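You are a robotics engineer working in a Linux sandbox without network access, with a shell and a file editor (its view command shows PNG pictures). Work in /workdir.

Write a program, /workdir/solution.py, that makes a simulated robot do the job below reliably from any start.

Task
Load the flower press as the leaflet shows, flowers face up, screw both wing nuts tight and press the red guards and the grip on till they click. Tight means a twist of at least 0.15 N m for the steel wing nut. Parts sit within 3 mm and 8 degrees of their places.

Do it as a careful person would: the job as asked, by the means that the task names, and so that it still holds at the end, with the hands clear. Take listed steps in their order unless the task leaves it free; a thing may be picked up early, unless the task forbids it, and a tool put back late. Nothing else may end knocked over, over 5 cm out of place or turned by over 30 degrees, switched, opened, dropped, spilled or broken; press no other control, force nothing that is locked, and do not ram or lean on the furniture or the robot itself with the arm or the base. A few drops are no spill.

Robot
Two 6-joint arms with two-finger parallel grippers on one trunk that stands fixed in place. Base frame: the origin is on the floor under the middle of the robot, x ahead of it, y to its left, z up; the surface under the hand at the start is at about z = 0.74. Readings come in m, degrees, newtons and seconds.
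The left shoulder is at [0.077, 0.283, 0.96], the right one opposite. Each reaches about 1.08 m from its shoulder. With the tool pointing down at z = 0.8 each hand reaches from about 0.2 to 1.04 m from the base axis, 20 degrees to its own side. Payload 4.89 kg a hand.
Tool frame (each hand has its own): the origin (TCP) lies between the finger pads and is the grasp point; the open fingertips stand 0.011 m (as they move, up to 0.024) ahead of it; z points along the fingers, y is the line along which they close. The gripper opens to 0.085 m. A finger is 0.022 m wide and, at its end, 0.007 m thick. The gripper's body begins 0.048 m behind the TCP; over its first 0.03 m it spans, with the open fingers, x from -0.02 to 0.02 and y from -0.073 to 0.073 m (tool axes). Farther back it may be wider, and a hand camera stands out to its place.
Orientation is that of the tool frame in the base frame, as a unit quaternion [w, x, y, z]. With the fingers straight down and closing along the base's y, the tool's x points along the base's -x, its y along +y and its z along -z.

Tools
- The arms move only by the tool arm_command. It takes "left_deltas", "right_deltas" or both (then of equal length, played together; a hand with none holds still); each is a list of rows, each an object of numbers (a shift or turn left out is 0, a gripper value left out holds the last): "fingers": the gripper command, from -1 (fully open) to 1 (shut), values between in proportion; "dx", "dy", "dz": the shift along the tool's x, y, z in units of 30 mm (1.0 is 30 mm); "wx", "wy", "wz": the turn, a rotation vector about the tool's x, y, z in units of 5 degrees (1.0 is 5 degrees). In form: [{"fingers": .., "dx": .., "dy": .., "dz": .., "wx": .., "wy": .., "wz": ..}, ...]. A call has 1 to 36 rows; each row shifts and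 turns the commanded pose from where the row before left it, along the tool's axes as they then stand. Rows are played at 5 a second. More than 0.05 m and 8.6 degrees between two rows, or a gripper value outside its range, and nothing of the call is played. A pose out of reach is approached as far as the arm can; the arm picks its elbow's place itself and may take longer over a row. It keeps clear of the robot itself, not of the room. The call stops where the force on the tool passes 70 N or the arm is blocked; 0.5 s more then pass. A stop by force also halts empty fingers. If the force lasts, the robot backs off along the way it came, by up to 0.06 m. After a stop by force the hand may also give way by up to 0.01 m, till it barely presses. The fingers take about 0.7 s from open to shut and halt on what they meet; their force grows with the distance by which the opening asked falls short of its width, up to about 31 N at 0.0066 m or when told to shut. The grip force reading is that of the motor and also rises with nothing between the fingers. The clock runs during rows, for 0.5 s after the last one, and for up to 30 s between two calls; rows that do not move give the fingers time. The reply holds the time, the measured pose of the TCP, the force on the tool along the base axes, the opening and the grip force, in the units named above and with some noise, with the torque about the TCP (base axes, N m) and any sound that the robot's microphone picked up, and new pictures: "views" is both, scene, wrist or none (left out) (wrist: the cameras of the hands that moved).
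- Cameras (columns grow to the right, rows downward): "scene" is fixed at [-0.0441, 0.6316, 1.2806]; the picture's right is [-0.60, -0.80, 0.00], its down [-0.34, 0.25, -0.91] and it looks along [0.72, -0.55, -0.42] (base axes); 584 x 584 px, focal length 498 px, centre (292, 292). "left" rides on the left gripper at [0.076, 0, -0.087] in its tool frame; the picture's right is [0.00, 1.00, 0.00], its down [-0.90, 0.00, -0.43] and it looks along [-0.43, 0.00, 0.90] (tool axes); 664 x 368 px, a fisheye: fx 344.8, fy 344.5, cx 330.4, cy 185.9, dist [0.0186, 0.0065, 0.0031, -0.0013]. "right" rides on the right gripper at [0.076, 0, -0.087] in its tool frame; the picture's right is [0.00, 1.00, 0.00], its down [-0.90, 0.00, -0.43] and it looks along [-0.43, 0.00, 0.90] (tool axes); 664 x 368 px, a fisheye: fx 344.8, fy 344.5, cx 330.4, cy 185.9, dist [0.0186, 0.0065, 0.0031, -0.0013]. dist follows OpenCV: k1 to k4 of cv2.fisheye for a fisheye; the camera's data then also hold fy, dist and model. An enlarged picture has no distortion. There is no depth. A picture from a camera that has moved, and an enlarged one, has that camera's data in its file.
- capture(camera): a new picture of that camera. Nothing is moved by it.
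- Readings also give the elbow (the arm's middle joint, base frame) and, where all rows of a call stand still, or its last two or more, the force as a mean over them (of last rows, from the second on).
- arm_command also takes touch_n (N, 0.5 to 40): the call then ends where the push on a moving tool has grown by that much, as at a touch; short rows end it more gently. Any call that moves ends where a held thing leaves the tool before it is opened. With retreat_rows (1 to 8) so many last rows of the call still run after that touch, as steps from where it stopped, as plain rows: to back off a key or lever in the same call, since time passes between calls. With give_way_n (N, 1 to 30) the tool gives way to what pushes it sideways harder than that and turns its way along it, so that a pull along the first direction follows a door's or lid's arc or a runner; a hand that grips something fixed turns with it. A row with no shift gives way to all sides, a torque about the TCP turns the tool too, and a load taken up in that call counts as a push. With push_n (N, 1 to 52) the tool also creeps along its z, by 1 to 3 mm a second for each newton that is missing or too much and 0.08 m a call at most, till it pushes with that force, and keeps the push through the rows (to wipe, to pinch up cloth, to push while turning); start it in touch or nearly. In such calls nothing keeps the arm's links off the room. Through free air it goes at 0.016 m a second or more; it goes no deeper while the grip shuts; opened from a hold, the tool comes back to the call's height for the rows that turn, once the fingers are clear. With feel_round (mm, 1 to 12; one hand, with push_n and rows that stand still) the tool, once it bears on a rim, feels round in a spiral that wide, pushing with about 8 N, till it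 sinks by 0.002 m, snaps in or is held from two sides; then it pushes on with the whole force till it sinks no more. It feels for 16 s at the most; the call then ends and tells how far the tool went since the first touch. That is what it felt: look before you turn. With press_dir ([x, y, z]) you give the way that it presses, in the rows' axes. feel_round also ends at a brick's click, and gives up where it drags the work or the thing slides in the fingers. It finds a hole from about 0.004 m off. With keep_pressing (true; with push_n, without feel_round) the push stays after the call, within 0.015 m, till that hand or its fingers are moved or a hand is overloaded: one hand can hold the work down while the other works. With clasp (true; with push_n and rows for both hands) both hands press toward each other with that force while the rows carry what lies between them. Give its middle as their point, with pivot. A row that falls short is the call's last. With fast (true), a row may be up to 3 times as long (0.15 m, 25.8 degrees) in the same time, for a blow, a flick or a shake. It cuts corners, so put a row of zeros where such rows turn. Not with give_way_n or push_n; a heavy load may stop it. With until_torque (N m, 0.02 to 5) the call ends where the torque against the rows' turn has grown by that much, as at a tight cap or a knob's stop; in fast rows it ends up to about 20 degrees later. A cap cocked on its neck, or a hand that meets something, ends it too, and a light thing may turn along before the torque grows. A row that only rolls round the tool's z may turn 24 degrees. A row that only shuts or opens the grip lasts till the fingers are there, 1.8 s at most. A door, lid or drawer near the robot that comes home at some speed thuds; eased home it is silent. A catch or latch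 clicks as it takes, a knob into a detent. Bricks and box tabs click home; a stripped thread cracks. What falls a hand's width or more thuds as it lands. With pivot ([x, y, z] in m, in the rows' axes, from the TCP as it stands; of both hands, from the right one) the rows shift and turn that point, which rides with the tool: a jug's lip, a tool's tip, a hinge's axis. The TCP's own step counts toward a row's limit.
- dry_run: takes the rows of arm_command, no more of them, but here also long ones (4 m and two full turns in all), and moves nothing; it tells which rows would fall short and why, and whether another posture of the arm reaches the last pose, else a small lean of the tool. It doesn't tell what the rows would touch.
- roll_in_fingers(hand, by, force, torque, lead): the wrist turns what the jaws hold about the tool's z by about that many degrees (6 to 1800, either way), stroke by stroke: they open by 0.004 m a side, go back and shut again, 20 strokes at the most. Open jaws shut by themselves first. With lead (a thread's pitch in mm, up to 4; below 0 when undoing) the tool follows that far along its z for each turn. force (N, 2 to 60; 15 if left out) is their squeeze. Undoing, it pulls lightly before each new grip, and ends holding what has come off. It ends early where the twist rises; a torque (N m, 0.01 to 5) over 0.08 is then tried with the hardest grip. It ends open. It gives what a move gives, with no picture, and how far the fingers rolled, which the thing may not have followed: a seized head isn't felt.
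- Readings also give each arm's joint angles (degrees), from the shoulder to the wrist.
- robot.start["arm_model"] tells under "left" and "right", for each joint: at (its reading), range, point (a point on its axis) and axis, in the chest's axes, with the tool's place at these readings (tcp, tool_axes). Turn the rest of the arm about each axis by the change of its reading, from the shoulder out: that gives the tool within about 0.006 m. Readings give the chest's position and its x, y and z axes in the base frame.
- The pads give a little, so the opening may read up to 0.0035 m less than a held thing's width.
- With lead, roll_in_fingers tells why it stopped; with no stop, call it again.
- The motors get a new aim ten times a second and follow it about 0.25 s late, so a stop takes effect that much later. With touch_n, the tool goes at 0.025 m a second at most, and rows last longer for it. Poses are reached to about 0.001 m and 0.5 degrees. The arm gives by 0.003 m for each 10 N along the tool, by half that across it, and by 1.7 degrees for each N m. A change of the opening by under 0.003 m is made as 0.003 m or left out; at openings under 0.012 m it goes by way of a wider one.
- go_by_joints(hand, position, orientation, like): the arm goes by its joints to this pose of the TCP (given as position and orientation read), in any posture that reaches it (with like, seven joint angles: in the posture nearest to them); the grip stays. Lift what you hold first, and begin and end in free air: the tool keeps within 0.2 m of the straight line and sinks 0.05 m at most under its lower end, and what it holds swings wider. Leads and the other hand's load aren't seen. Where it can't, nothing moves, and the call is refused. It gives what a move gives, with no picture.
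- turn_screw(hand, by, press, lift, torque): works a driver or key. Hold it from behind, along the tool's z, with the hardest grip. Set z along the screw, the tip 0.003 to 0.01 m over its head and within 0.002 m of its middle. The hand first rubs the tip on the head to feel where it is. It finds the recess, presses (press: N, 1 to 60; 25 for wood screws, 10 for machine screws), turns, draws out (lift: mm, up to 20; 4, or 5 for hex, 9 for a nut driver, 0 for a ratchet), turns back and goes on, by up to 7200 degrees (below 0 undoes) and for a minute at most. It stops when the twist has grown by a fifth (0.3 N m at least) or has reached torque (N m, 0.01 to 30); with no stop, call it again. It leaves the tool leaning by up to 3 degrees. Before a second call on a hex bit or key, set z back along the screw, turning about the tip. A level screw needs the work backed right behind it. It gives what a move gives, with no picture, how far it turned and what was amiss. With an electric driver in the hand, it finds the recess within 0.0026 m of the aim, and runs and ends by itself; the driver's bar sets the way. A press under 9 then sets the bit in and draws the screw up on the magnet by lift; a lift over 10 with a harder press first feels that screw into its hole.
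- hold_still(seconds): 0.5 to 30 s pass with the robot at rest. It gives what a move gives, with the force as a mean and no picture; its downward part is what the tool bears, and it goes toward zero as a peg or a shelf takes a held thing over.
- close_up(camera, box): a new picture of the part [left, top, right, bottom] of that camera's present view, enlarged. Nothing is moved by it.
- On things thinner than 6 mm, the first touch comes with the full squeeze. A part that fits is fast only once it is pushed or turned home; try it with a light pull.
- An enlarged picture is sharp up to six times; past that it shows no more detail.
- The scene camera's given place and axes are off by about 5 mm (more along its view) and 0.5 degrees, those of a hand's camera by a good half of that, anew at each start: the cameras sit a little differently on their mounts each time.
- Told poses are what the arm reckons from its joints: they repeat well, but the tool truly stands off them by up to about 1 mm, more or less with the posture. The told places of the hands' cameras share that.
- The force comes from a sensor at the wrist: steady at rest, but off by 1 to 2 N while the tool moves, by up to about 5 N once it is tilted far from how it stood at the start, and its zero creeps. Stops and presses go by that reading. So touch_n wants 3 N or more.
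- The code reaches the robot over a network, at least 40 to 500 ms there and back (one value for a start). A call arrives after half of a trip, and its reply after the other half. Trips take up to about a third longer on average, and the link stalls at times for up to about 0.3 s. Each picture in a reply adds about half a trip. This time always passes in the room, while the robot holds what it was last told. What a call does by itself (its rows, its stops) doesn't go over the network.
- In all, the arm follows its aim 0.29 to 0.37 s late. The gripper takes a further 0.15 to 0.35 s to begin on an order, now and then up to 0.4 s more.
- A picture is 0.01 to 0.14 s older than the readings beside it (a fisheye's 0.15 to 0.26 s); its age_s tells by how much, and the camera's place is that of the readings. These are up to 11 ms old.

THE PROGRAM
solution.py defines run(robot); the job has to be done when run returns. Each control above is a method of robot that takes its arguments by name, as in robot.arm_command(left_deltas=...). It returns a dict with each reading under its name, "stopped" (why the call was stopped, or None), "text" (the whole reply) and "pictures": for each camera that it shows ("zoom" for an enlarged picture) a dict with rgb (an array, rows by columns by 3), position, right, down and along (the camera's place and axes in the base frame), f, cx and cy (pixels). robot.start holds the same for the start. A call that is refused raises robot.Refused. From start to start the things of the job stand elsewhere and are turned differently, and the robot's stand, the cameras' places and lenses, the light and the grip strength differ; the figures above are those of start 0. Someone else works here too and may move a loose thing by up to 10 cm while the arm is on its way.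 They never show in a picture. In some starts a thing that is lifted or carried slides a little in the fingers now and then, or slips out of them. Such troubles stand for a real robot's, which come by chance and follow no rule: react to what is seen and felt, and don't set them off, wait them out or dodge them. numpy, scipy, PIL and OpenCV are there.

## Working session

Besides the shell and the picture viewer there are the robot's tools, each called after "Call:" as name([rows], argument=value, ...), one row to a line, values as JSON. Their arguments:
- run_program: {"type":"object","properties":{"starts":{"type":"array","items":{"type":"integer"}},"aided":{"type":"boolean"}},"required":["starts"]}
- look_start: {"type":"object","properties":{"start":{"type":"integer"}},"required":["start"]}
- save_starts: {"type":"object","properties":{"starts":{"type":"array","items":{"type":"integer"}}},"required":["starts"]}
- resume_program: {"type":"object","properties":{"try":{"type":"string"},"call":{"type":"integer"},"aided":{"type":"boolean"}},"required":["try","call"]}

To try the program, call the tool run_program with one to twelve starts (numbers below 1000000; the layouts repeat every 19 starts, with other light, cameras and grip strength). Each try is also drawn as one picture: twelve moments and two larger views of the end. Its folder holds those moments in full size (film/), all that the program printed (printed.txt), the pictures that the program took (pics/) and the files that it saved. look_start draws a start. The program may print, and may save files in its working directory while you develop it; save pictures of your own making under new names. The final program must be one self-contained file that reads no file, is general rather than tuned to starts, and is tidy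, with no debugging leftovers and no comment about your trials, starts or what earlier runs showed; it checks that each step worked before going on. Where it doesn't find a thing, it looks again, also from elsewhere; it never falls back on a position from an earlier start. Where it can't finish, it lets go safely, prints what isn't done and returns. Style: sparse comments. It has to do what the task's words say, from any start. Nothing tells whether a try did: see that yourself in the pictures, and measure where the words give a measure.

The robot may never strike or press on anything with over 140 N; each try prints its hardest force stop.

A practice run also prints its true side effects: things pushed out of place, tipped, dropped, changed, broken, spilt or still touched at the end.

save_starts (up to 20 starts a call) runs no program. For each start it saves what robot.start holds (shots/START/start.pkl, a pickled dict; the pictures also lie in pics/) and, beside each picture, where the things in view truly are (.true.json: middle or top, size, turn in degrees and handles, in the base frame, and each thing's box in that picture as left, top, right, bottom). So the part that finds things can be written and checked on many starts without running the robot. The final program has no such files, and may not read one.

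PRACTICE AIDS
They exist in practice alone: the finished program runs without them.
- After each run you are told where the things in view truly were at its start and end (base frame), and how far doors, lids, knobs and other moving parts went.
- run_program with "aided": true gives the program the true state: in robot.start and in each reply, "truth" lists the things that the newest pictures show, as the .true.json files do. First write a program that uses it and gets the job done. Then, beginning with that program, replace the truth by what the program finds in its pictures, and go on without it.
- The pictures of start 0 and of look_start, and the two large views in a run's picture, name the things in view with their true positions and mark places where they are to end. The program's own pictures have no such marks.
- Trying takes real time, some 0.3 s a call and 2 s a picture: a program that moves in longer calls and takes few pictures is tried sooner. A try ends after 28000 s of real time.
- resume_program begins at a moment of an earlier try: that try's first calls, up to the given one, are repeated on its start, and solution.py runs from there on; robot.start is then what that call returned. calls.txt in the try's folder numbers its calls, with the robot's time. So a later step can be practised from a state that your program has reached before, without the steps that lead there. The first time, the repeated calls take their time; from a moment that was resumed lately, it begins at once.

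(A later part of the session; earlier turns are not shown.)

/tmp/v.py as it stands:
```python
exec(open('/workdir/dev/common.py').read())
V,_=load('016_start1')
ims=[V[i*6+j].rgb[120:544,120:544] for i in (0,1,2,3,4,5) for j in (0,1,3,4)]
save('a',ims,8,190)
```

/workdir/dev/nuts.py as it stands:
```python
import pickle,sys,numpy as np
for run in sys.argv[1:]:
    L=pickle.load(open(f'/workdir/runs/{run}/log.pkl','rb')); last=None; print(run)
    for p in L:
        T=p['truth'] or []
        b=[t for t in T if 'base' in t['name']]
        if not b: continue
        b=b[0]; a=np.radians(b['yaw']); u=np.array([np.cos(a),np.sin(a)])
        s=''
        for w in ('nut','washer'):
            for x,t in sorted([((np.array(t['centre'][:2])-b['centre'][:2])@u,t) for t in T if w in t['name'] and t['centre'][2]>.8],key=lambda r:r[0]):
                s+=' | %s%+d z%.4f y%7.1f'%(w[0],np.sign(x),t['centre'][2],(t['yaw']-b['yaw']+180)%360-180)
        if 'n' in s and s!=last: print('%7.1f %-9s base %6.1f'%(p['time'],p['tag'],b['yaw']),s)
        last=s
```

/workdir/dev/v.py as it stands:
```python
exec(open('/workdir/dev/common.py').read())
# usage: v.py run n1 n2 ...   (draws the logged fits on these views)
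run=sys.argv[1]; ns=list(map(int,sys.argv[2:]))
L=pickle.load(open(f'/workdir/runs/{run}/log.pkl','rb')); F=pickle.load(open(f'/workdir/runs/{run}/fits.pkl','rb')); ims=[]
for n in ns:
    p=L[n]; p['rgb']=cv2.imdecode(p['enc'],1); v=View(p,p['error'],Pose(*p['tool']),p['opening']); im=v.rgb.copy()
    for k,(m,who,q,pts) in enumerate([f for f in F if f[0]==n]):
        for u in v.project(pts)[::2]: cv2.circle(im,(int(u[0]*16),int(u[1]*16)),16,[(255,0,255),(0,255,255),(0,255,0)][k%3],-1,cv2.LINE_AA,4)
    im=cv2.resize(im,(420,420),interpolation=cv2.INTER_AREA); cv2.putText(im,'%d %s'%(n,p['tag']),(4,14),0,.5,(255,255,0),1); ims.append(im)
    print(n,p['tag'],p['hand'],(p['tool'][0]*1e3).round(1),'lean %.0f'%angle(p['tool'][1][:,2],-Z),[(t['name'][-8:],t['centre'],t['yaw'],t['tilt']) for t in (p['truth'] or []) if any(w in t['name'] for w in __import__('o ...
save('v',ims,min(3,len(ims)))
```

Call:
run_program(starts=[45,55,58,63,67,70], aided=true)

```text
start 45: the program ran to its end; ended at 2646 s after 1198 calls; force stops 0; side effects: none; picture: runs/055_start45/film.png
truly, at the start (base frame, m): flower press base middle [0.862, 0.042, 0.79], turned 3.0 degrees; corrugated divider middle [0.89, 0.15, 0.748], turned 21.0 degrees; flower blotter middle [0.83, -0.31, 0.752], turned -3.0 degrees; corrugated divider middle [0.827, 0.258, 0.752], turned -7.0 degrees; flower blotter middle [0.84, -0.163, 0.752], turned 2.0 degrees; corrugated divider middle [0.846, 0.343, 0.752], turned 0.0 degrees; flower blotter middle [0.83, -0.236, 0.752], turned 1.0 degrees; corrugated divider middle [0.805, 0.411, 0.752], turned -3.0 degrees; flower blotter middle [0.885, -0.427, 0.748], turned -9.0 degrees; corrugated divider middle [0.828, 0.524,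 0.749], turned 24.0 degrees; flower press top middle [0.825, -0.05, 0.754], turned 10.0 degrees; thick washer middle [0.704, 0.312, 0.742], turned -85.0 degrees; thick washer middle [0.659, 0.488, 0.742], turned -87.0 degrees; steel wing nut middle [0.702, -0.375, 0.747], turned -119.0 degrees; steel wing nut middle [0.716, -0.22, 0.747], turned -148.0 degrees; stud guard middle [0.746, 0.11, 0.748], turned -54.0 degrees
truly, at the end (base frame, m): flower press base middle [0.726, -0.101, 0.79], turned 73.0 degrees; corrugated divider middle [0.725, -0.101, 0.79], turned -107.0 degrees; flower blotter middle [0.726, -0.101, 0.762], turned 73.0 degrees; corrugated divider middle [0.726, -0.1, 0.758], turned -107.0 degrees; flower blotter middle [0.726, -0.101, 0.77], turned 72.0 degrees; corrugated divider middle [0.725, -0.101, 0.782], turned -107.0 degrees; flower blotter middle [0.726, -0.1, 0.778], turned 73.0 degrees; corrugated divider middle [0.726, -0.101, 0.774], turned -107.0 degrees; flower blotter middle [0.726, -0.101, 0.786], turned 73.0 degrees; corrugated divider middle [0.726, -0.101, 0.766], turned -107.0 degrees; flower press top middle [0.725, -0.101, 0.797], turned 73.0 degrees; thick washer middle [0.708, -0.16, 0.806], turned -136.0 degrees; thick washer middle [0.743, -0.043, 0.806], turned -148.0 degrees; steel wing nut middle [0.744, -0.043, 0.817], turned 92.0 degrees; steel wing nut middle [0.708, -0.16, 0.817], turned 133.0 degrees; stud guard middle [0.708, -0.16, 0.84], turned -58.0 degrees
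Trying again: something is in the way of the fingers at the divider.
Trying again: something is in the way of the fingers at the divider.
Trying again: something is in the way of the fingers at the divider.
Trying again: the fingers slip on the nut.
JOB DONE 2106.3
undo at -61 peak 0.14 last 0.04
undo at 61 peak 0.16 last 0.11
undo at -61 peak 0.12 last 0.06
undo at 61 peak 0.19 last 0.12
END t=2646 calls=1198 pics=263 real=5293 mem=452 left=0 snaps=3

start 55: the program ran to its end; ended at 2526 s after 1041 calls; force stops 0; side effects: none; picture: runs/055_start55/film.png
truly, at the start (base frame, m): flower press base middle [0.89, -0.049, 0.79], turned -90.0 degrees; corrugated divider middle [0.877, 0.087, 0.752], turned 8.0 degrees; flower blotter middle [0.891, -0.415, 0.752], turned -4.0 degrees; corrugated divider middle [0.887, 0.165, 0.752], turned 2.0 degrees; flower blotter middle [0.88, -0.262, 0.752], turned -1.0 degrees; corrugated divider middle [0.88, 0.236, 0.752], turned 0.0 degrees; flower blotter middle [0.861, -0.332, 0.752], turned 4.0 degrees; corrugated divider middle [0.883, 0.31, 0.752], turned -2.0 degrees; flower blotter middle [0.9, -0.517, 0.75], turned 19.0 degrees; corrugated divider middle [0.873, 0.422, 0.749], turned 26.0 degrees; flower press top middle [0.966, -0.186, 0.753], turned -168.0 degrees; thick washer middle [0.713, 0.252, 0.742], turned -77.0 degrees; thick washer middle [0.71, 0.334, 0.742], turned -87.0 degrees; steel wing nut middle [0.8, -0.129, 0.747], turned -66.0 degrees; steel wing nut middle [0.773, -0.448, 0.747], turned 102.0 degrees; stud guard middle [0.83, -0.064, 0.748], turned 124.0 degrees
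truly, at the end (base frame, m): flower press base middle [0.851, -0.06, 0.79], turned -80.0 degrees; corrugated divider middle [0.851, -0.06, 0.758], turned -80.0 degrees; flower blotter middle [0.853, -0.06, 0.762], turned 100.0 degrees; corrugated divider middle [0.851, -0.061, 0.766], turned -79.0 degrees; flower blotter middle [0.852, -0.06, 0.77], turned 100.0 degrees; corrugated divider middle [0.852, -0.059, 0.774], turned -80.0 degrees; flower blotter middle [0.851, -0.06, 0.778], turned 100.0 degrees; corrugated divider middle [0.851, -0.06, 0.782], turned -79.0 degrees; flower blotter middle [0.852, -0.06, 0.786], turned 101.0 degrees; corrugated divider middle [0.852, -0.06, 0.79], turned -79.0 degrees; flower press top middle [0.851, -0.06, 0.798], turned -79.0 degrees; thick washer middle [0.863, -0.12, 0.806], turned -110.0 degrees; thick washer middle [0.84, 0.0, 0.806], turned -108.0 degrees; steel wing nut middle [0.862, -0.12, 0.817], turned 92.0 degrees; steel wing nut middle [0.84, 0.0, 0.817], turned -135.0 degrees; stud guard middle [0.862, -0.12, 0.84], turned 109.0 degrees
Trying again: something is in the way of the fingers at the pink.
Stopped: no grip can be found. Not done: grip.
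END t=2526 calls=1041 pics=309 real=4066 mem=446 left=1 snaps=2

start 58: the program ran to its end; ended at 2593 s after 1029 calls; force stops 0; side effects: none; picture: runs/055_start58/film.png
truly, at the start (base frame, m): flower press base middle [0.796, 0.019, 0.79], turned -13.0 degrees; corrugated divider middle [0.797, 0.131, 0.752], turned -2.0 degrees; flower blotter middle [0.78, -0.36, 0.752], turned -3.0 degrees; corrugated divider middle [0.794, 0.22, 0.752], turned 0.0 degrees; flower blotter middle [0.766, -0.188, 0.752], turned -13.0 degrees; corrugated divider middle [0.766, 0.283, 0.752], turned 0.0 degrees; flower blotter middle [0.762, -0.279, 0.752], turned 2.0 degrees; corrugated divider middle [0.762, 0.359, 0.752], turned -3.0 degrees; flower blotter middle [0.779, -0.46, 0.752], turned 21.0 degrees; corrugated divider middle [0.8, 0.449, 0.752], turned -11.0 degrees; flower press top middle [0.879, -0.143, 0.752], turned -42.0 degrees; thick washer middle [0.629, 0.331, 0.747], turned -90.0 degrees; thick washer middle [0.643, 0.437, 0.749], turned -85.0 degrees; steel wing nut middle [0.647, -0.176, 0.747], turned 57.0 degrees; steel wing nut middle [0.647, -0.42, 0.747], turned -74.0 degrees; stud guard middle [0.766, -0.07, 0.748], turned -129.0 degrees
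truly, at the end (base frame, m): flower press base middle [0.787, -0.007, 0.79], turned -39.0 degrees; corrugated divider middle [0.786, -0.007, 0.774], turned -39.0 degrees; flower blotter middle [0.788, -0.006, 0.762], turned -39.0 degrees; corrugated divider middle [0.787, -0.007, 0.79], turned -39.0 degrees; flower blotter middle [0.787, -0.006, 0.77], turned -39.0 degrees; corrugated divider middle [0.787, -0.007, 0.782], turned -39.0 degrees; flower blotter middle [0.787, -0.007, 0.778], turned -39.0 degrees; corrugated divider middle [0.787, -0.007, 0.758], turned -39.0 degrees; flower blotter middle [0.786, -0.006, 0.786], turned -39.0 degrees; corrugated divider middle [0.786, -0.006, 0.766], turned -39.0 degrees; flower press top middle [0.786, -0.006, 0.798], turned -39.0 degrees; thick washer middle [0.834, -0.044, 0.806], turned -13.0 degrees; thick washer middle [0.74, 0.032, 0.806], turned 137.0 degrees; steel wing nut middle [0.835, -0.045, 0.817], turned -46.0 degrees; steel wing nut middle [0.74, 0.032, 0.817], turned 64.0 degrees; stud guard middle [0.835, -0.045, 0.84], turned -135.0 degrees
Trying again: something is in the way of the fingers at the divider.
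Trying again: something is in the way of the fingers at the divider.
JOB DONE 2062.8
undo at -61 peak 0.10 last 0.07
undo at 61 peak 0.13 last 0.10
undo at -61 peak 0.05 last 0.04
measure failed no team
END t=2593 calls=1029 pics=230 real=4754 mem=316 left=0 snaps=3

start 63: the program ran to its end; ended at 2601 s after 1151 calls; force stops 0; side effects: none; picture: runs/055_start63/film.png
truly, at the start (base frame, m): flower press base middle [0.764, 0.007, 0.79], turned 76.0 degrees; corrugated divider middle [0.922, 0.114, 0.742], turned -8.0 degrees; flower blotter middle [0.842, -0.316, 0.752], turned -1.0 degrees; corrugated divider middle [0.83, 0.257, 0.752], turned -10.0 degrees; flower blotter middle [0.84, -0.164, 0.752], turned -6.0 degrees; corrugated divider middle [0.847, 0.343, 0.752], turned -3.0 degrees; flower blotter middle [0.837, -0.244, 0.752], turned 1.0 degrees; corrugated divider middle [0.854, 0.412, 0.752], turned -3.0 degrees; flower blotter middle [0.81, -0.42, 0.749], turned 2.0 degrees; corrugated divider middle [0.838, 0.529, 0.749], turned -20.0 degrees; flower press top middle [0.999, -0.022, 0.746], turned 130.0 degrees; thick washer middle [0.721, 0.307, 0.742], turned -81.0 degrees; thick washer middle [0.695, 0.45, 0.75], turned -90.0 degrees; steel wing nut middle [0.702, -0.274, 0.747], turned 64.0 degrees; steel wing nut middle [0.688, -0.179, 0.747], turned 96.0 degrees; stud guard middle [0.68, 0.106, 0.748], turned 23.0 degrees
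truly, at the end (base frame, m): flower press base middle [0.776, 0.002, 0.79], turned 69.0 degrees; corrugated divider middle [0.777, 0.003, 0.782], turned -111.0 degrees; flower blotter middle [0.776, 0.003, 0.762], turned 69.0 degrees; corrugated divider middle [0.776, 0.002, 0.758], turned -110.0 degrees; flower blotter middle [0.776, 0.002, 0.77], turned 69.0 degrees; corrugated divider middle [0.777, 0.003, 0.766], turned -111.0 degrees; flower blotter middle [0.776, 0.002, 0.778], turned 70.0 degrees; corrugated divider middle [0.776, 0.002, 0.774], turned -110.0 degrees; flower blotter middle [0.777, 0.003, 0.786], turned 70.0 degrees; corrugated divider middle [0.777, 0.001, 0.79], turned -110.0 degrees; flower press top middle [0.776, 0.003, 0.798], turned 70.0 degrees; thick washer middle [0.755, -0.055, 0.806], turned -120.0 degrees; thick washer middle [0.797, 0.059, 0.806], turned 159.0 degrees; steel wing nut middle [0.797, 0.059, 0.817], turned -56.0 degrees; steel wing nut middle [0.755, -0.055, 0.818], turned -47.0 degrees; stud guard middle [0.797, 0.059, 0.84], turned -22.0 degrees
Trying again: something is in the way of the fingers at the divider.
Trying again: something is in the way of the fingers at the yellow.
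Trying again: something is in the way of the fingers at the divider.
Trying again: the purple is not where it was.
Trying again: the purple slipped out.
Trying again: something is in the way of the fingers at the purple.
Trying again: something is in the way of the fingers at the purple.
JOB DONE 2021.0
undo at -61 peak 0.13 last 0.10
undo at 61 peak 0.07 last 0.03
undo at -61 peak 0.06 last 0.01
undo at 61 peak 0.16 last 0.04
END t=2601 calls=1151 pics=256 real=4422 mem=312 left=0 snaps=3

start 67: the program ran to its end; ended at 2877 s after 1229 calls; force stops 0; side effects: none; picture: runs/055_start67/film.png
truly, at the start (base frame, m): flower press base middle [0.896, 0.042, 0.79], turned 155.0 degrees; corrugated divider middle [0.952, 0.208, 0.742], turned 2.0 degrees; flower blotter middle [0.825, -0.261, 0.752], turned 1.0 degrees; corrugated divider middle [0.728, 0.208, 0.748], turned -4.0 degrees; flower blotter middle [0.838, -0.12, 0.752], turned 2.0 degrees; corrugated divider middle [0.812, 0.371, 0.752], turned -2.0 degrees; flower blotter middle [0.91, -0.197, 0.749], turned 0.0 degrees; corrugated divider middle [0.847, 0.442, 0.752], turned 2.0 degrees; flower blotter middle [0.886, -0.371, 0.75], turned -9.0 degrees; corrugated divider middle [0.837, 0.514, 0.752], turned -6.0 degrees; flower press top middle [0.883, -0.06, 0.755], turned -180.0 degrees; thick washer middle [0.668, 0.355, 0.742], turned -104.0 degrees; thick washer middle [0.695, 0.5, 0.75], turned -90.0 degrees; steel wing nut middle [0.689, -0.267, 0.747], turned -164.0 degrees; steel wing nut middle [0.751, -0.415, 0.747], turned -69.0 degrees; stud guard middle [0.845, 0.18, 0.748], turned 170.0 degrees
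truly, at the end (base frame, m): flower press base middle [0.808, 0.032, 0.79], turned 178.0 degrees; corrugated divider middle [0.807, 0.033, 0.79], turned -1.0 degrees; flower blotter middle [0.807, 0.032, 0.762], turned -2.0 degrees; corrugated divider middle [0.807, 0.032, 0.774], turned -2.0 degrees; flower blotter middle [0.807, 0.033, 0.77], turned -1.0 degrees; corrugated divider middle [0.808, 0.032, 0.758], turned -2.0 degrees; flower blotter middle [0.808, 0.032, 0.778], turned -2.0 degrees; corrugated divider middle [0.807, 0.032, 0.766], turned -2.0 degrees; flower blotter middle [0.808, 0.032, 0.786], turned -2.0 degrees; corrugated divider middle [0.808, 0.033, 0.782], turned -2.0 degrees; flower press top middle [0.808, 0.032, 0.798], turned 179.0 degrees; thick washer middle [0.868, 0.03, 0.806], turned -136.0 degrees; thick washer middle [0.747, 0.034, 0.806], turned 149.0 degrees; steel wing nut middle [0.869, 0.03, 0.817], turned -131.0 degrees; steel wing nut middle [0.747, 0.034, 0.817], turned 114.0 degrees; stud guard middle [0.869, 0.03, 0.84], turned 177.0 degrees
Trying again: the divider is not where it was.
Trying again: something is in the way of the fingers at the divider.
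Trying again: something is in the way of the fingers at the yellow.
Trying again: something is in the way of the fingers at the yellow.
Trying again: the purple does not go on.
Trying again: the nut slipped out.
Trying again: the fingers slip on the nut.
JOB DONE 2343.9
undo at -61 peak 0.15 last 0.10
undo at 61 peak 0.12 last 0.10
measure failed fork blocked
measure failed fork blocked
undo at 61 peak 0.14 last 0.12
END t=2877 calls=1229 pics=294 real=4548 mem=437 left=0 snaps=3

start 70: the program ran to its end; ended at 2502 s after 1086 calls; force stops 0; side effects: none; picture: runs/055_start70/film.png
truly, at the start (base frame, m): flower press base middle [0.821, 0.037, 0.79], turned -174.0 degrees; corrugated divider middle [0.745, 0.128, 0.752], turned -3.0 degrees; flower blotter middle [0.73, -0.36, 0.752], turned -3.0 degrees; corrugated divider middle [0.71, 0.206, 0.752], turned -3.0 degrees; flower blotter middle [0.73, -0.212, 0.752], turned -1.0 degrees; corrugated divider middle [0.743, 0.282, 0.752], turned -8.0 degrees; flower blotter middle [0.739, -0.286, 0.752], turned -2.0 degrees; corrugated divider middle [0.727, 0.363, 0.752], turned 0.0 degrees; flower blotter middle [0.738, -0.455, 0.752], turned 8.0 degrees; corrugated divider middle [0.761, 0.444, 0.752], turned -16.0 degrees; flower press top middle [0.772, -0.102, 0.755], turned -39.0 degrees; thick washer middle [0.571, 0.223, 0.742], turned -70.0 degrees; thick washer middle [0.597, 0.442, 0.747], turned -88.0 degrees; steel wing nut middle [0.675, 0.041, 0.747], turned 26.0 degrees; steel wing nut middle [0.594, -0.243, 0.747], turned 56.0 degrees; stud guard middle [0.634, 0.125, 0.748], turned 70.0 degrees
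truly, at the end (base frame, m): flower press base middle [0.807, 0.036, 0.79], turned 179.0 degrees; corrugated divider middle [0.807, 0.037, 0.758], turned -1.0 degrees; flower blotter middle [0.807, 0.036, 0.762], turned 0.0 degrees; corrugated divider middle [0.808, 0.037, 0.766], turned 0.0 degrees; flower blotter middle [0.808, 0.037, 0.77], turned -1.0 degrees; corrugated divider middle [0.807, 0.037, 0.774], turned 0.0 degrees; flower blotter middle [0.808, 0.037, 0.778], turned -1.0 degrees; corrugated divider middle [0.807, 0.037, 0.782], turned -1.0 degrees; flower blotter middle [0.807, 0.037, 0.786], turned -1.0 degrees; corrugated divider middle [0.808, 0.036, 0.79], turned -1.0 degrees; flower press top middle [0.807, 0.037, 0.798], turned -1.0 degrees; thick washer middle [0.746, 0.037, 0.806], turned -98.0 degrees; thick washer middle [0.868, 0.036, 0.806], turned 162.0 degrees; steel wing nut middle [0.746, 0.037, 0.818], turned 113.0 degrees; steel wing nut middle [0.868, 0.036, 0.818], turned -89.0 degrees; stud guard middle [0.868, 0.036, 0.84], turned 58.0 degrees
Trying again: something is in the way of the fingers at the divider.
Trying again: something is in the way of the fingers at the divider.
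JOB DONE 1958.2
undo at -61 peak 0.13 last 0.10
undo at 61 peak 0.11 last 0.08
undo at -61 peak 0.15 last 0.09
undo at 61 peak 0.14 last 0.10
END t=2501 calls=1086 pics=232 real=4645 mem=316 left=0 snaps=3
```

```bash
cd /workdir; grep -h CANON runs/055*/log.txt | cut -c1-420; python3 dev/nuts.py 055_start45 055_start58 055_start70 055_start63 | awk 'NF<3 || /views_of|tighten|_rig/' | sed -E 's/\| w-1.*//' | cut -c1-100
```

```text
2326.1 #1039  CANON -61 1 ['time: 2326.1', 'fingers rolled: 39.0', 'strokes: 1', 'stopped: the grip shut on nothing']
2337.8 #1040  CANON -61 1 ['time: 2337.8', 'fingers rolled: 1.0', 'strokes: 2', 'stopped: the twist at the wrist rose to the torque asked for']
2508.4 #1124  CANON 61 0 ['time: 2508.4', 'fingers rolled: 61.0', 'strokes: 3', 'stopped: the twist at the wrist rose to the torque asked for']
2520.8 #1125  CANON 61 0 ['time: 2520.8', 'fingers rolled: 1.0', 'strokes: 2', 'stopped: the twist at the wrist rose to the torque asked for']
2320.5 #921  CANON -61 1 ['time: 2320.5', 'fingers rolled: 38.0', 'strokes: 1', 'stopped: the grip shut on nothing']
2333.1 #922  CANON -61 1 ['time: 2333.1', 'fingers rolled: 0.0', 'strokes: 2', 'stopped: the twist at the wrist rose to the torque asked for']
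2524.8 #1008  CANON 61 0 ['time: 2524.8', 'fingers rolled: 78.0', 'strokes: 2', 'stopped: the twist at the wrist rose to the torque asked for']
2538.2 #1009  CANON 61 0 ['time: 2538.2', 'fingers rolled: 8.0', 'strokes: 2', 'stopped: the twist at the wrist rose to the torque asked for']
2247.8 #981  CANON -61 1 ['time: 2247.8', 'fingers rolled: 38.0', 'strokes: 1', 'stopped: the grip shut on nothing']
2259.9 #982  CANON -61 1 ['time: 2259.9', 'fingers rolled: 0.0', 'strokes: 2', 'stopped: the twist at the wrist rose to the torque asked for']
2431.9 #1067  CANON 61 0 ['time: 2431.9', 'fingers rolled: 76.0', 'strokes: 3', 'stopped: the twist at the wrist rose to the torque asked for']
2444.2 #1068  CANON 61 0 ['time: 2444.2', 'fingers rolled: 0.0', 'strokes: 2', 'stopped: the twist at the wrist rose to the torque asked for']
2613.2 #1108  CANON -61 1 ['time: 2613.2', 'fingers rolled: 39.0', 'strokes: 1', 'stopped: the grip shut on nothing']
2625.5 #1109  CANON -61 1 ['time: 2625.5', 'fingers rolled: 0.0', 'strokes: 2', 'stopped: the twist at the wrist rose to the torque asked for']
2186.2 #945  CANON -61 1 ['time: 2186.2', 'fingers rolled: 39.0', 'strokes: 1', 'stopped: the grip shut on nothing']
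2198.1 #946  CANON -61 1 ['time: 2198.1', 'fingers rolled: 0.0', 'strokes: 2', 'stopped: the twist at the wrist rose to the torque asked for']
2360.2 #1020  CANON 61 0 ['time: 2360.2', 'fingers rolled: 106.0', 'strokes: 3', 'stopped: the twist at the wrist rose to the torque asked for']
2379.6 #1021  CANON 61 0 ['time: 2379.6', 'fingers rolled: 9.0', 'strokes: 2', 'stopped: the twist at the wrist rose to the torque asked for']
055_start45
 1186.4 views_of  base   90.0  | n-1 z0.8230 y -147.0 
 1473.4 views_of  base   89.0  | n-1 z0.8170 y   16.0 
 1556.0 views_of  base   89.0  | n-1 z0.8170 y   16.0 | n+1 z0.8230 y   45.0 
 1575.7 tighten   base   90.0  | n-1 z0.8170 y   15.0 | n+1 z0.8230 y   45.0 
 1797.7 views_of  base   88.0  | n-1 z0.8170 y   21.0 | n+1 z0.8170 y  -24.0 
 1843.2 views_of  base   87.0  | n-1 z0.8170 y   22.0 | n+1 z0.8170 y  -23.0 
 1899.3 views_of  base   87.0  | n-1 z0.8170 y   15.0 | n+1 z0.8170 y  -24.0 
 2014.8 views_of  base   86.0  | n-1 z0.8170 y   15.0 | n+1 z0.8170 y  -23.0 
 2079.3 views_of  base   86.0  | n-1 z0.8170 y   15.0 | n+1 z0.8170 y  -23.0 
 2197.2 views_of  base   83.0  | n-1 z0.8170 y   61.0 | n+1 z0.8170 y  -21.0 
 2217.0 _rig      base   83.0  | n-1 z0.8170 y   61.0 | n+1 z0.8170 y  -22.0 
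 2273.3 views_of  base   83.0  | n-1 z0.8170 y   66.0 | n+1 z0.8170 y   21.0 
 2355.6 views_of  base   79.0  | n-1 z0.8170 y   15.0 | n+1 z0.8170 y   21.0 
 2405.4 _rig      base   78.0  | n-1 z0.8170 y   15.0 | n+1 z0.8170 y   21.0 
 2466.3 views_of  base   78.0  | n-1 z0.8170 y   55.0 | n+1 z0.8170 y   22.0 
 2485.8 _rig      base   79.0  | n-1 z0.8170 y   55.0 | n+1 z0.8170 y   21.0 
 2534.2 views_of  base   73.0  | n-1 z0.8170 y   55.0 | n+1 z0.8170 y  -24.0 
 2580.4 _rig      base   72.0  | n-1 z0.8170 y   55.0 | n+1 z0.8170 y  -23.0 
 2636.9 views_of  base   73.0  | n-1 z0.8170 y   60.0 | n+1 z0.8170 y   19.0 
055_start58
 1097.5 views_of  base  -13.0  | n+1 z0.8230 y  -29.0 
 1126.1 tighten   base  -13.0  | n+1 z0.8230 y  -29.0 
 1361.5 views_of  base  -15.0  | n+1 z0.8170 y  -53.0 
 1461.0 views_of  base  -16.0  | n-1 z0.8230 y  151.0 | n+1 z0.8170 y  -53.0 
 1725.5 views_of  base  -19.0  | n-1 z0.8170 y  104.0 | n+1 z0.8170 y  -51.0 
 1811.4 views_of  base  -21.0  | n-1 z0.8170 y  104.0 | n+1 z0.8170 y  -53.0 
 2097.1 _rig      base  -22.0  | n-1 z0.8170 y  104.0 | n+1 z0.8170 y  -52.0 
 2169.4 views_of  base  -22.0  | n-1 z0.8170 y  103.0 | n+1 z0.8170 y  -10.0 
 2268.5 views_of  base  -21.0  | n-1 z0.8170 y  139.0 | n+1 z0.8170 y   -5.0 
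 2347.5 views_of  base  -35.0  | n-1 z0.8170 y  140.0 | n+1 z0.8170 y  -53.0 
 2395.7 _rig      base  -36.0  | n-1 z0.8170 y  140.0 | n+1 z0.8170 y  -53.0 
 2467.2 views_of  base  -36.0  | n-1 z0.8170 y  140.0 | n+1 z0.8170 y   -8.0 
 2552.9 views_of  base  -39.0  | n-1 z0.8170 y  103.0 | n+1 z0.8170 y   -7.0 
055_start70
 1031.6 views_of  base -174.0  | n+1 z0.8230 y  -90.0 
 1059.1 tighten   base -174.0  | n+1 z0.8230 y  -90.0 
 1284.8 views_of  base -178.0  | n+1 z0.8180 y -109.0 
 1398.2 views_of  base -177.0  | n-1 z0.8230 y   90.0 | n+1 z0.8180 y -110.0 
 1666.4 views_of  base -178.0  | n-1 z0.8170 y   50.0 | n+1 z0.8180 y -107.0 
 1692.3 tighten   base -177.0  | n-1 z0.8170 y   50.0 | n+1 z0.8180 y -107.0 
 1717.5 views_of  base  179.0  | n-1 z0.8170 y   51.0 | n+1 z0.8170 y -110.0 
 1785.2 views_of  base  179.0  | n-1 z0.8170 y   51.0 | n+1 z0.8180 y -110.0 
 1873.6 views_of  base  179.0  | n-1 z0.8170 y   50.0 | n+1 z0.8180 y -110.0 
 2049.5 views_of  base  178.0  | n-1 z0.8170 y   55.0 | n+1 z0.8180 y  -69.0 
 2138.2 views_of  base  179.0  | n-1 z0.8180 y   92.0 | n+1 z0.8180 y  -68.0 
 2211.1 views_of  base  178.0  | n-1 z0.8180 y   92.0 | n+1 z0.8180 y -110.0 
 2301.7 views_of  base  179.0  | n-1 z0.8180 y   95.0 | n+1 z0.8180 y  -68.0 
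 2400.8 views_of  base  178.0  | n-1 z0.8170 y   50.0 | n+1 z0.8180 y  -68.0 
 2491.9 views_of  base  179.0  | n-1 z0.8180 y   92.0 | n+1 z0.8180 y  -66.0 
055_start63
 1139.5 views_of  base   77.0  | n-1 z0.8230 y -121.0 
 1391.1 views_of  base   75.0  | n-1 z0.8180 y -139.0 
 1482.2 views_of  base   74.0  | n-1 z0.8180 y -138.0 | n+1 z0.8230 y -119.0 
 1734.0 views_of  base   72.0  | n-1 z0.8180 y -136.0 | n+1 z0.8170 y -155.0 
 1786.6 views_of  base   69.0  | n-1 z0.8180 y -138.0 | n+1 z0.8170 y -155.0 
 1907.9 views_of  base   69.0  | n-1 z0.8180 y -139.0 | n+1 z0.8170 y -155.0 
 2046.6 _rig      base   67.0  | n-1 z0.8180 y -138.0 | n+1 z0.8170 y -155.0 
 2108.1 views_of  base   68.0  | n-1 z0.8180 y  -96.0 | n+1 z0.8170 y -150.0 
 2134.6 _rig      base   66.0  | n-1 z0.8180 y  -95.0 | n+1 z0.8170 y -150.0 
 2195.4 views_of  base   67.0  | n-1 z0.8180 y  -95.0 | n+1 z0.8180 y -106.0 
 2222.1 _rig      base   67.0  | n-1 z0.8180 y  -95.0 | n+1 z0.8180 y -106.0 
 2272.8 views_of  base   65.0  | n-1 z0.8180 y -138.0 | n+1 z0.8180 y -105.0 
 2293.5 _rig      base   64.0  | n-1 z0.8180 y -139.0 | n+1 z0.8180 y -106.0 
 2356.3 views_of  base   72.0  | n-1 z0.8180 y -116.0 | n+1 z0.8180 y -105.0 
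 2457.7 views_of  base   61.0  | n-1 z0.8180 y -117.0 | n+1 z0.8170 y -155.0 
 2564.9 views_of  base   69.0  | n-1 z0.8180 y -116.0 | n+1 z0.8170 y -125.0 
```

```bash
cd /workdir; sed -n 1,48p runs/055_start55/log.txt | cut -c1-150; grep -n "grip" runs/055_start55/log.txt | cut -c1-170 | head -50
```

```text
   0.0 #0  > look_around
  25.0 #15   > calibrate left [v0,v1,v2,v3,v4,v5,v6]
  57.8 #29   = cal [-2.25  0.48 -5.13 -0.16 -0.4  -0.02]
  84.9 #44   > calibrate right [v14,v15,v16,v17,v18,v19,v20]
 117.4 #58   = cal [-1.81 -1.09  1.91  0.1   0.39  0.23]
 117.4 #58   > search [14] []
 160.8 #63     ~ examine best_of [v28,v29] q0.78 d [-0.28  0.09 -0.22] rot [-0.4 -1.6  0. ]
 160.8 #63    = inspect True washer(713.4 250.9 740.1 y-1.4 t0.6) q0.78
 169.9 #67     ~ examine best_of [v30,v31] q0.81 d [-0.37  0.12 -0.5 ] rot [-1.2 -1.1  0. ]
 169.9 #67    = inspect True washer(710.5 333.5 740.1 y2.1 t0.5) q0.81
 182.9 #72     ~ examine best_of [v32,v33] q0.69 d [-0.27  0.02  0.32] rot [ 0.3 -0.3  0.6]
 182.9 #72    = inspect True nut(764.6 -451.4 747.8 y101.4 t90.9) q0.69
 192.9 #76     ~ examine best_of [v34,v35] q0.73 d [-0.39  0.15 -0.03] rot [-11.1   2.3   0.1]
 192.9 #76    = inspect True nut(809.5 -126.9 747.2 y-66.1 t89.0) q0.73
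 202.7 #80     ~ examine best_of [v36,v37] q0.71 d [-0.91 -0.04  0.25] rot [-1.6  1.1 -0.1]
 202.7 #80    = inspect True guard(830.3 -65.4 740.5 y-0.1 t0.4) q0.71
 212.1 #84     ~ examine best_of [v38,v39] q0.69 d [-0.25 -0.4   0.67] rot [179.6  -0.    3.5]
 212.1 #84    = inspect True guard(718.8 -94.1 740.8 y-0.0 t0.7) q0.69
 226.3 #89     ~ examine best_of [v40,v41] q0.30 d [-9.04 16.33  6.66] rot [-15.8  16.4 -67.5]
 226.3 #89    = inspect False grip(972.6 714.2 762.3 y-89.2 t83.4) q0.30
 241.7 #94     ~ examine best_of [v42,v43] q0.47 d [-13.8   -0.42  -1.83] rot [  14.     6.1 -172.4]
 241.7 #94    = inspect True grip(932.6 -27.0 749.0 y102.3 t78.0) q0.47
 241.7 #94   = things missing {'grip': 1}
 294.7 #124   > search [14] [14]
 315.8 #129     ~ examine best_of [v58,v59] q0.38 d [-1.34 -2.08  0.27] rot [0.3 4.2 1.5]
 315.8 #129    = inspect False grip(868.0 272.6 761.8 y-87.8 t104.3) q0.38
 315.8 #129   = things missing {'grip': 1}
 315.8 #129  = things 
      blue(861.4 -333.9 750.2 y4.5 t0.6) q0.92 
      pink(892.0 -416.8 750.5 y-3.7 t0.1) q0.88 
      purple(901.2 -518.7 748.6 y19.2 t6.3) q0.86 
      top(966.9 -187.7 747.2 y11.9 t5.1) q0.85 
      yellow(881.0 -264.2 750.5 y-1.1 t0.7) q0.85 
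      divider(877.4 86.2 749.9 y8.1 t3.9) q0.83 
      divider(873.1 421.2 749.2 y25.8 t7.5) q0.79 
      divider(880.8 234.7 749.8 y-0.0 t0.4) q0.79 
      divider(887.8 163.9 749.9 y2.3 t0.3) q0.79 
      divider(883.6 309.5 750.0 y-1.7 t0.8) q0.77 
      washer(713.4 250.9 740.1 y-1.4 t0.6) q0.78 
      washer(710.5 333.5 740.1 y2.1 t0.5) q0.81 
      nut(764.6 -451.4 747.8 y101.4 t90.9) q0.69 
      nut(809.5 -126.9 747.2 y-66.1 t89.0) q0.73 
      guard(830.3 -65.4 740.5 y-0.1 t0.4) q0.71 
      guard(718.8 -94.1 740.8 y-0.0 t0.7) q0.69 
      base(891.5 -51.2 740.3 y89.7 t0.3) q0.82 missing {'grip': 1}
 315.8 #129  > load divider@0,16
 315.8 #129   > look_for_lost
 330.8 #134    ~ fit_press fit [v60,v61] q0.67 d [-0.27 -0.44 -0.19] rot [ 0.  -0.   0.1]
20: 226.3 #89    = inspect False grip(972.6 714.2 762.3 y-89.2 t83.4) q0.30
22: 241.7 #94    = inspect True grip(932.6 -27.0 749.0 y102.3 t78.0) q0.47
23: 241.7 #94   = things missing {'grip': 1}
26: 315.8 #129    = inspect False grip(868.0 272.6 761.8 y-87.8 t104.3) q0.38
27: 315.8 #129   = things missing {'grip': 1}
45:      base(891.5 -51.2 740.3 y89.7 t0.3) q0.82 missing {'grip': 1}
531:2130.6 #855  > load grip@0,58
534:2183.9 #886   = things missing {'grip': 1}
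537:2247.3 #916   = things missing {'grip': 1}
540:2310.6 #946   = things missing {'grip': 1}
544:2395.0 #980    = inspect False grip(961.5 -1.8 763.4 y-16.7 t109.9) q0.41
545:2395.0 #980   = things missing {'grip': 1}
548:2447.3 #1010   = things missing {'grip': 1}
551:2508.3 #1040   = things missing {'grip': 1}
552:2508.3 #1040  ! load GiveUp('no grip can be found')
```

View /workdir/runs/055_start55/film.png

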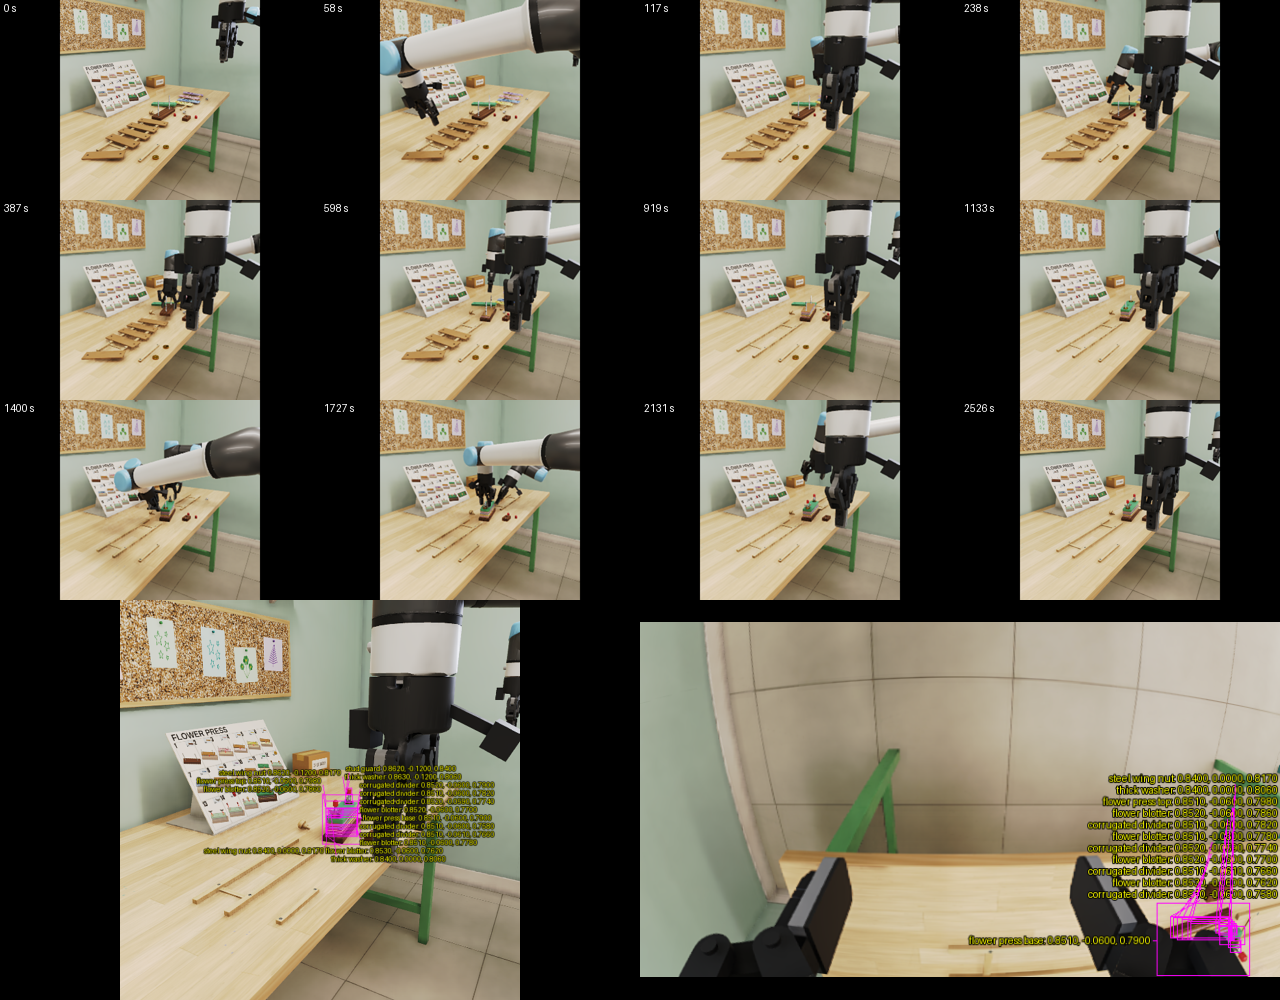

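```bash
cd /workdir; sed -n 531,552p runs/055_start55/log.txt | cut -c1-150; OMP_NUM_THREADS=1 python3 dev/v.py 055_start55 42 43 279 280 40 58; cat dev/s1.py dev/s2.py dev/s3.py dev/common.py
```

```text
2130.6 #855  > load grip@0,58
2130.6 #855   > look_for_lost
2183.9 #886   > search [14] [14,50]
2183.9 #886   = things missing {'grip': 1}
2183.9 #886   > look_for_lost
2247.3 #916   > search [14] [14,50]
2247.3 #916   = things missing {'grip': 1}
2247.3 #916   > look_for_lost
2310.6 #946   > search [14] [14,50]
2310.6 #946   = things missing {'grip': 1}
2310.6 #946   > look_for_lost
2374.9 #976   > search [14] [14,50]
2395.0 #980     ~ examine best_of [v279,v280] q0.41 d [-8.06  4.35 -0.45] rot [  8.5 -13.1  67.3]
2395.0 #980    = inspect False grip(961.5 -1.8 763.4 y-16.7 t109.9) q0.41
2395.0 #980   = things missing {'grip': 1}
2395.0 #980   > look_for_lost
2447.3 #1010   > search [14] [14,50]
2447.3 #1010   = things missing {'grip': 1}
2447.3 #1010   > look_for_lost
2508.3 #1040   > search [14] [14,50]
2508.3 #1040   = things missing {'grip': 1}
2508.3 #1040  ! load GiveUp('no grip can be found')
42 views_of right [959.9 -24.6 830.2] lean 22 []
43 views_of right [960.8 -48.  827.1] lean 38 []
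279 views_of right [962.5 -23.8 832.9] lean 22 []
280 views_of right [958.7 -79.3 851.8] lean 38 []
40 views_of left [961.1 696.  834.8] lean 22 []
58 views_of left [870.  270.5 832.5] lean 6 []
exec(open('/workdir/dev/lib.py').read())
from PIL import Image
run=sys.argv[1]
L=pickle.load(open(f'/workdir/runs/{run}/log.pkl','rb'))
print([(i,p['tag']) for i,p in enumerate(L) if p['tag']=='survey'])
ns=[i for i,p in enumerate(L) if p['tag']=='survey']
a,b=int(sys.argv[2]),int(sys.argv[3])
V=views(run,ns[a:b]); g=Ground(); g.grid=level_grid((0.75,0),0.7,TABLE+0.009,0.001)
acc=np.zeros(g.grid.shape,float); n=np.zeros(g.grid.shape[:2])+1e-6
for v in V:
    m=sees(v,g.grid); acc+=from_above(v,v.rgb,g.grid)*m[...,None]; n+=m
im=(acc/n[...,None]).astype(np.uint8).transpose(1,0,2)[::-1,::-1][350:1000]
im=np.ascontiguousarray(im)
for y in np.arange(-.6,.61,.1): cv2.putText(im,'%.1f'%y,(int(700-y*1000)-10,12),0,.4,(0,0,255))
for x in np.arange(.5,1.1,.1): cv2.putText(im,'%.1f'%x,(0,int(700-(x-.75)*1000)-350+4),0,.4,(0,0,255))
Image.fromarray(im).save('/workdir/pics/m.png')
exec(open('/workdir/dev/lib.py').read())
# usage: s2.py run layout a b kind x y
run,s=sys.argv[1],int(sys.argv[2]); a,b=int(sys.argv[3]),int(sys.argv[4]); kind=sys.argv[5]; P=np.array([float(sys.argv[6]),float(sys.argv[7]),.749])
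L=pickle.load(open(f'/workdir/runs/{run}/log.pkl','rb'))
ns=[i for i,p in enumerate(L) if p['tag']=='survey']
V0=views(run,ns[:14]); V=views(run,ns[a:b]) if a else V0
j=Job(Fake); j.press=find_boards(['base'],V0,[TABLE+.014])[0]; j.adopt(find_boards(['sheet','top'],V0,[TABLE+.014]),False); j.ground.survey(V0,j.known())
spots=lumps(V,level_grid((0.75,0),0.68,TABLE+0.009,0.002),j.known())
print(len(spots),[(i,p,bool(lookup(j.ground.table,j.ground.cells(p)))) for i,p in enumerate(spots) if apart(p,P)<.025])
spots=[p for p in spots if lookup(j.ground.table,j.ground.cells(p))]
print(len(spots),[(i,p) for i,p in enumerate(spots) if apart(p,P)<.025])
for spot in [p for p in spots if apart(p,P)<.025]+[P]:
    thing=Thing(kind,Pose(spot+Z*0.005*(kind=='grip')-SHAPES[kind].middle)); seeing=showing(V,spot+box((-15,15),(-15,15),(0,)),3)
    r=examine(thing,seeing); print(spot,[v.n for v in seeing],r,thing.quality,ps(thing.pose),identify(thing,seeing))
    for view in seeing:
        inside=covered(view,[thing.pose(piece) for piece in thing.shape.pieces])&~view.hidden
        inside=cv2.erode(inside.view(np.uint8),np.ones((3,3)))>0
        print('   ',view.n,inside.sum(),np.median(tint(view.rgb[inside][::3]),0)-wood(view) if inside.sum() else None)
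save('v',[crop(v,v.rgb,P,.05,300) for v in seeing]+[crop(v,draw(v,thing.shape,thing.pose),P,.05,300) for v in seeing],len(seeing))
exec(open('/workdir/dev/lib.py').read())
import os
def tints_of(thing,views):
    out=[]
    for view in views:
        inside=covered(view,[thing.pose(piece) for piece in thing.shape.pieces])&~view.hidden
        inside=cv2.erode(inside.view(np.uint8),np.ones((3,3)))>0
        if inside.sum()>20: out.append(np.median(tint(view.rgb[inside][::3]),0)-wood(view))
    return np.array(out)
def job(run):
    s=int(run.split('start')[1])%19
    if run.startswith('data'):
        T,err=things_of(s); V=[v for v in loadf(f'/workdir/data/{s}.pkl',err) if v.tag=='survey']
    else:
        L=pickle.load(open(f'/workdir/runs/{run}/log.pkl','rb')); ns=[i for i,p in enumerate(L) if p['tag']=='survey'][:14]; del L
        V=views(run,ns)
    j=Job(Fake); j.press=find_boards(['base'],V,[TABLE+.014])[0]; j.adopt(find_boards(['sheet','top'],V,[TABLE+.014]),False); j.ground.survey(V,j.known())
    spots=lumps(V,level_grid((0.75,0),0.68,TABLE+0.009,0.002),j.known())
    mid=np.median([t.middle[0] for t in j.known()]); out=[]; T=things_of(s)[0]
    for i,p in enumerate([p for p in spots if p[0]<mid or lookup(j.ground.table,j.ground.cells(p))]):
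        seeing=showing(V,p+box((-15,15),(-15,15),(0,)),3)
        for kind in ('washer','nut','guard','grip'):
            thing=Thing(kind,Pose(p+Z*0.005*(kind=='grip')-SHAPES[kind].middle))
            if seeing:
                r=examine(thing,seeing); near=min(T,key=lambda t:apart(t.middle,thing.middle))
                out.append(dict(run=run,i=i,spot=p,kind=kind,q=thing.quality,ok=bool(r),m=thing.middle,tints=tints_of(thing,seeing),near=near.kind,d=apart(near.middle,thing.middle),table=bool(lookup(j.ground.table,j.ground.cells(p))),nv=len(seeing)))
    print(run,len(out)//4,flush=True)
    return out
if __name__=='__main__':
    runs={}
    for r in sorted(os.listdir('/workdir/runs')):
        if r>='043' and os.path.exists(f'/workdir/runs/{r}/log.pkl') and os.path.getsize(f'/workdir/runs/{r}/log.pkl')>3e6: runs[r.split('start')[1]]=r
    R=mp.Pool(2).map(job,list(runs.values())+[f'data_start{s}' for s in range(19)],1)
    pickle.dump(sum(R,[]),open('/workdir/data/small2.pkl','wb'))
import sys,pickle,glob,time
sys.path.insert(0,'/workdir')
from mont import grid
for f in sorted(glob.glob('/workdir/src/[a-h]_*.py')): exec(compile(open(f).read(),f,'exec'))
def load(run,errors=None):
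    L=pickle.load(open(f'/workdir/runs/{run}/log.pkl','rb'))
    err=errors or {'left':np.zeros(6),'right':np.zeros(6)}
    out=[]
    for p in L:
        if 'rgb' not in p: p['rgb']=cv2.imdecode(p['enc'],1)
        v=View(p,p['error'] if 'error' in p and errors is None else err[p['hand']],Pose(*p['tool']),p['opening']); v.tag=p['tag']; v.hand=p['hand']; v.pic=p; out.append(v)
    return out,err
def save(name,ims,n=1,w=None):
    if w: ims=[cv2.resize(i,None,fx=w/i.shape[1],fy=w/i.shape[1],interpolation=cv2.INTER_AREA) for i in ims]
    cv2.imwrite(f'/workdir/pics/{name}.png',grid([np.ascontiguousarray(i[:,:,::-1]) for i in ims],n))
def draw(v,shape,pose,im=None,col=(255,0,255)):
    im=v.rgb.copy() if im is None else im
    pts,n=outline(shape,pose,v)
    for u in v.project(pose(pts)): cv2.circle(im,(int(u[0]*16),int(u[1]*16)),12,col,-1,cv2.LINE_AA,4)
    return im
def crop(v,im,P,half=0.1,out=400):
    u=v.project(np.array(P)); h=int(half*v.f/((P-v.pose.p)@v.pose.R[:,2]))
    return cv2.resize(cv2.getRectSubPix(im,(2*h,2*h),(float(u[0]),float(u[1]))),(out,out),interpolation=cv2.INTER_CUBIC)
def ps(p): return '%s yaw %.2f z %s'%((p.p*1000).round(2),heading(p.R[:,0]),p.R[:,2].round(3))
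def loadf(path,errors=None):
    L=pickle.load(open(path,'rb')); out=[]
    for p in L:
        p['rgb']=cv2.imdecode(p['enc'],1)
        v=View(p,p['error'] if errors is None else errors[p['hand']],Pose(*p['tool']),p['opening']); v.tag=p['tag']; v.hand=p['hand']; v.pic=p; out.append(prepare(v))
    return out

sys.path.insert(0,'/workdir/dev')
from truth import truth
```

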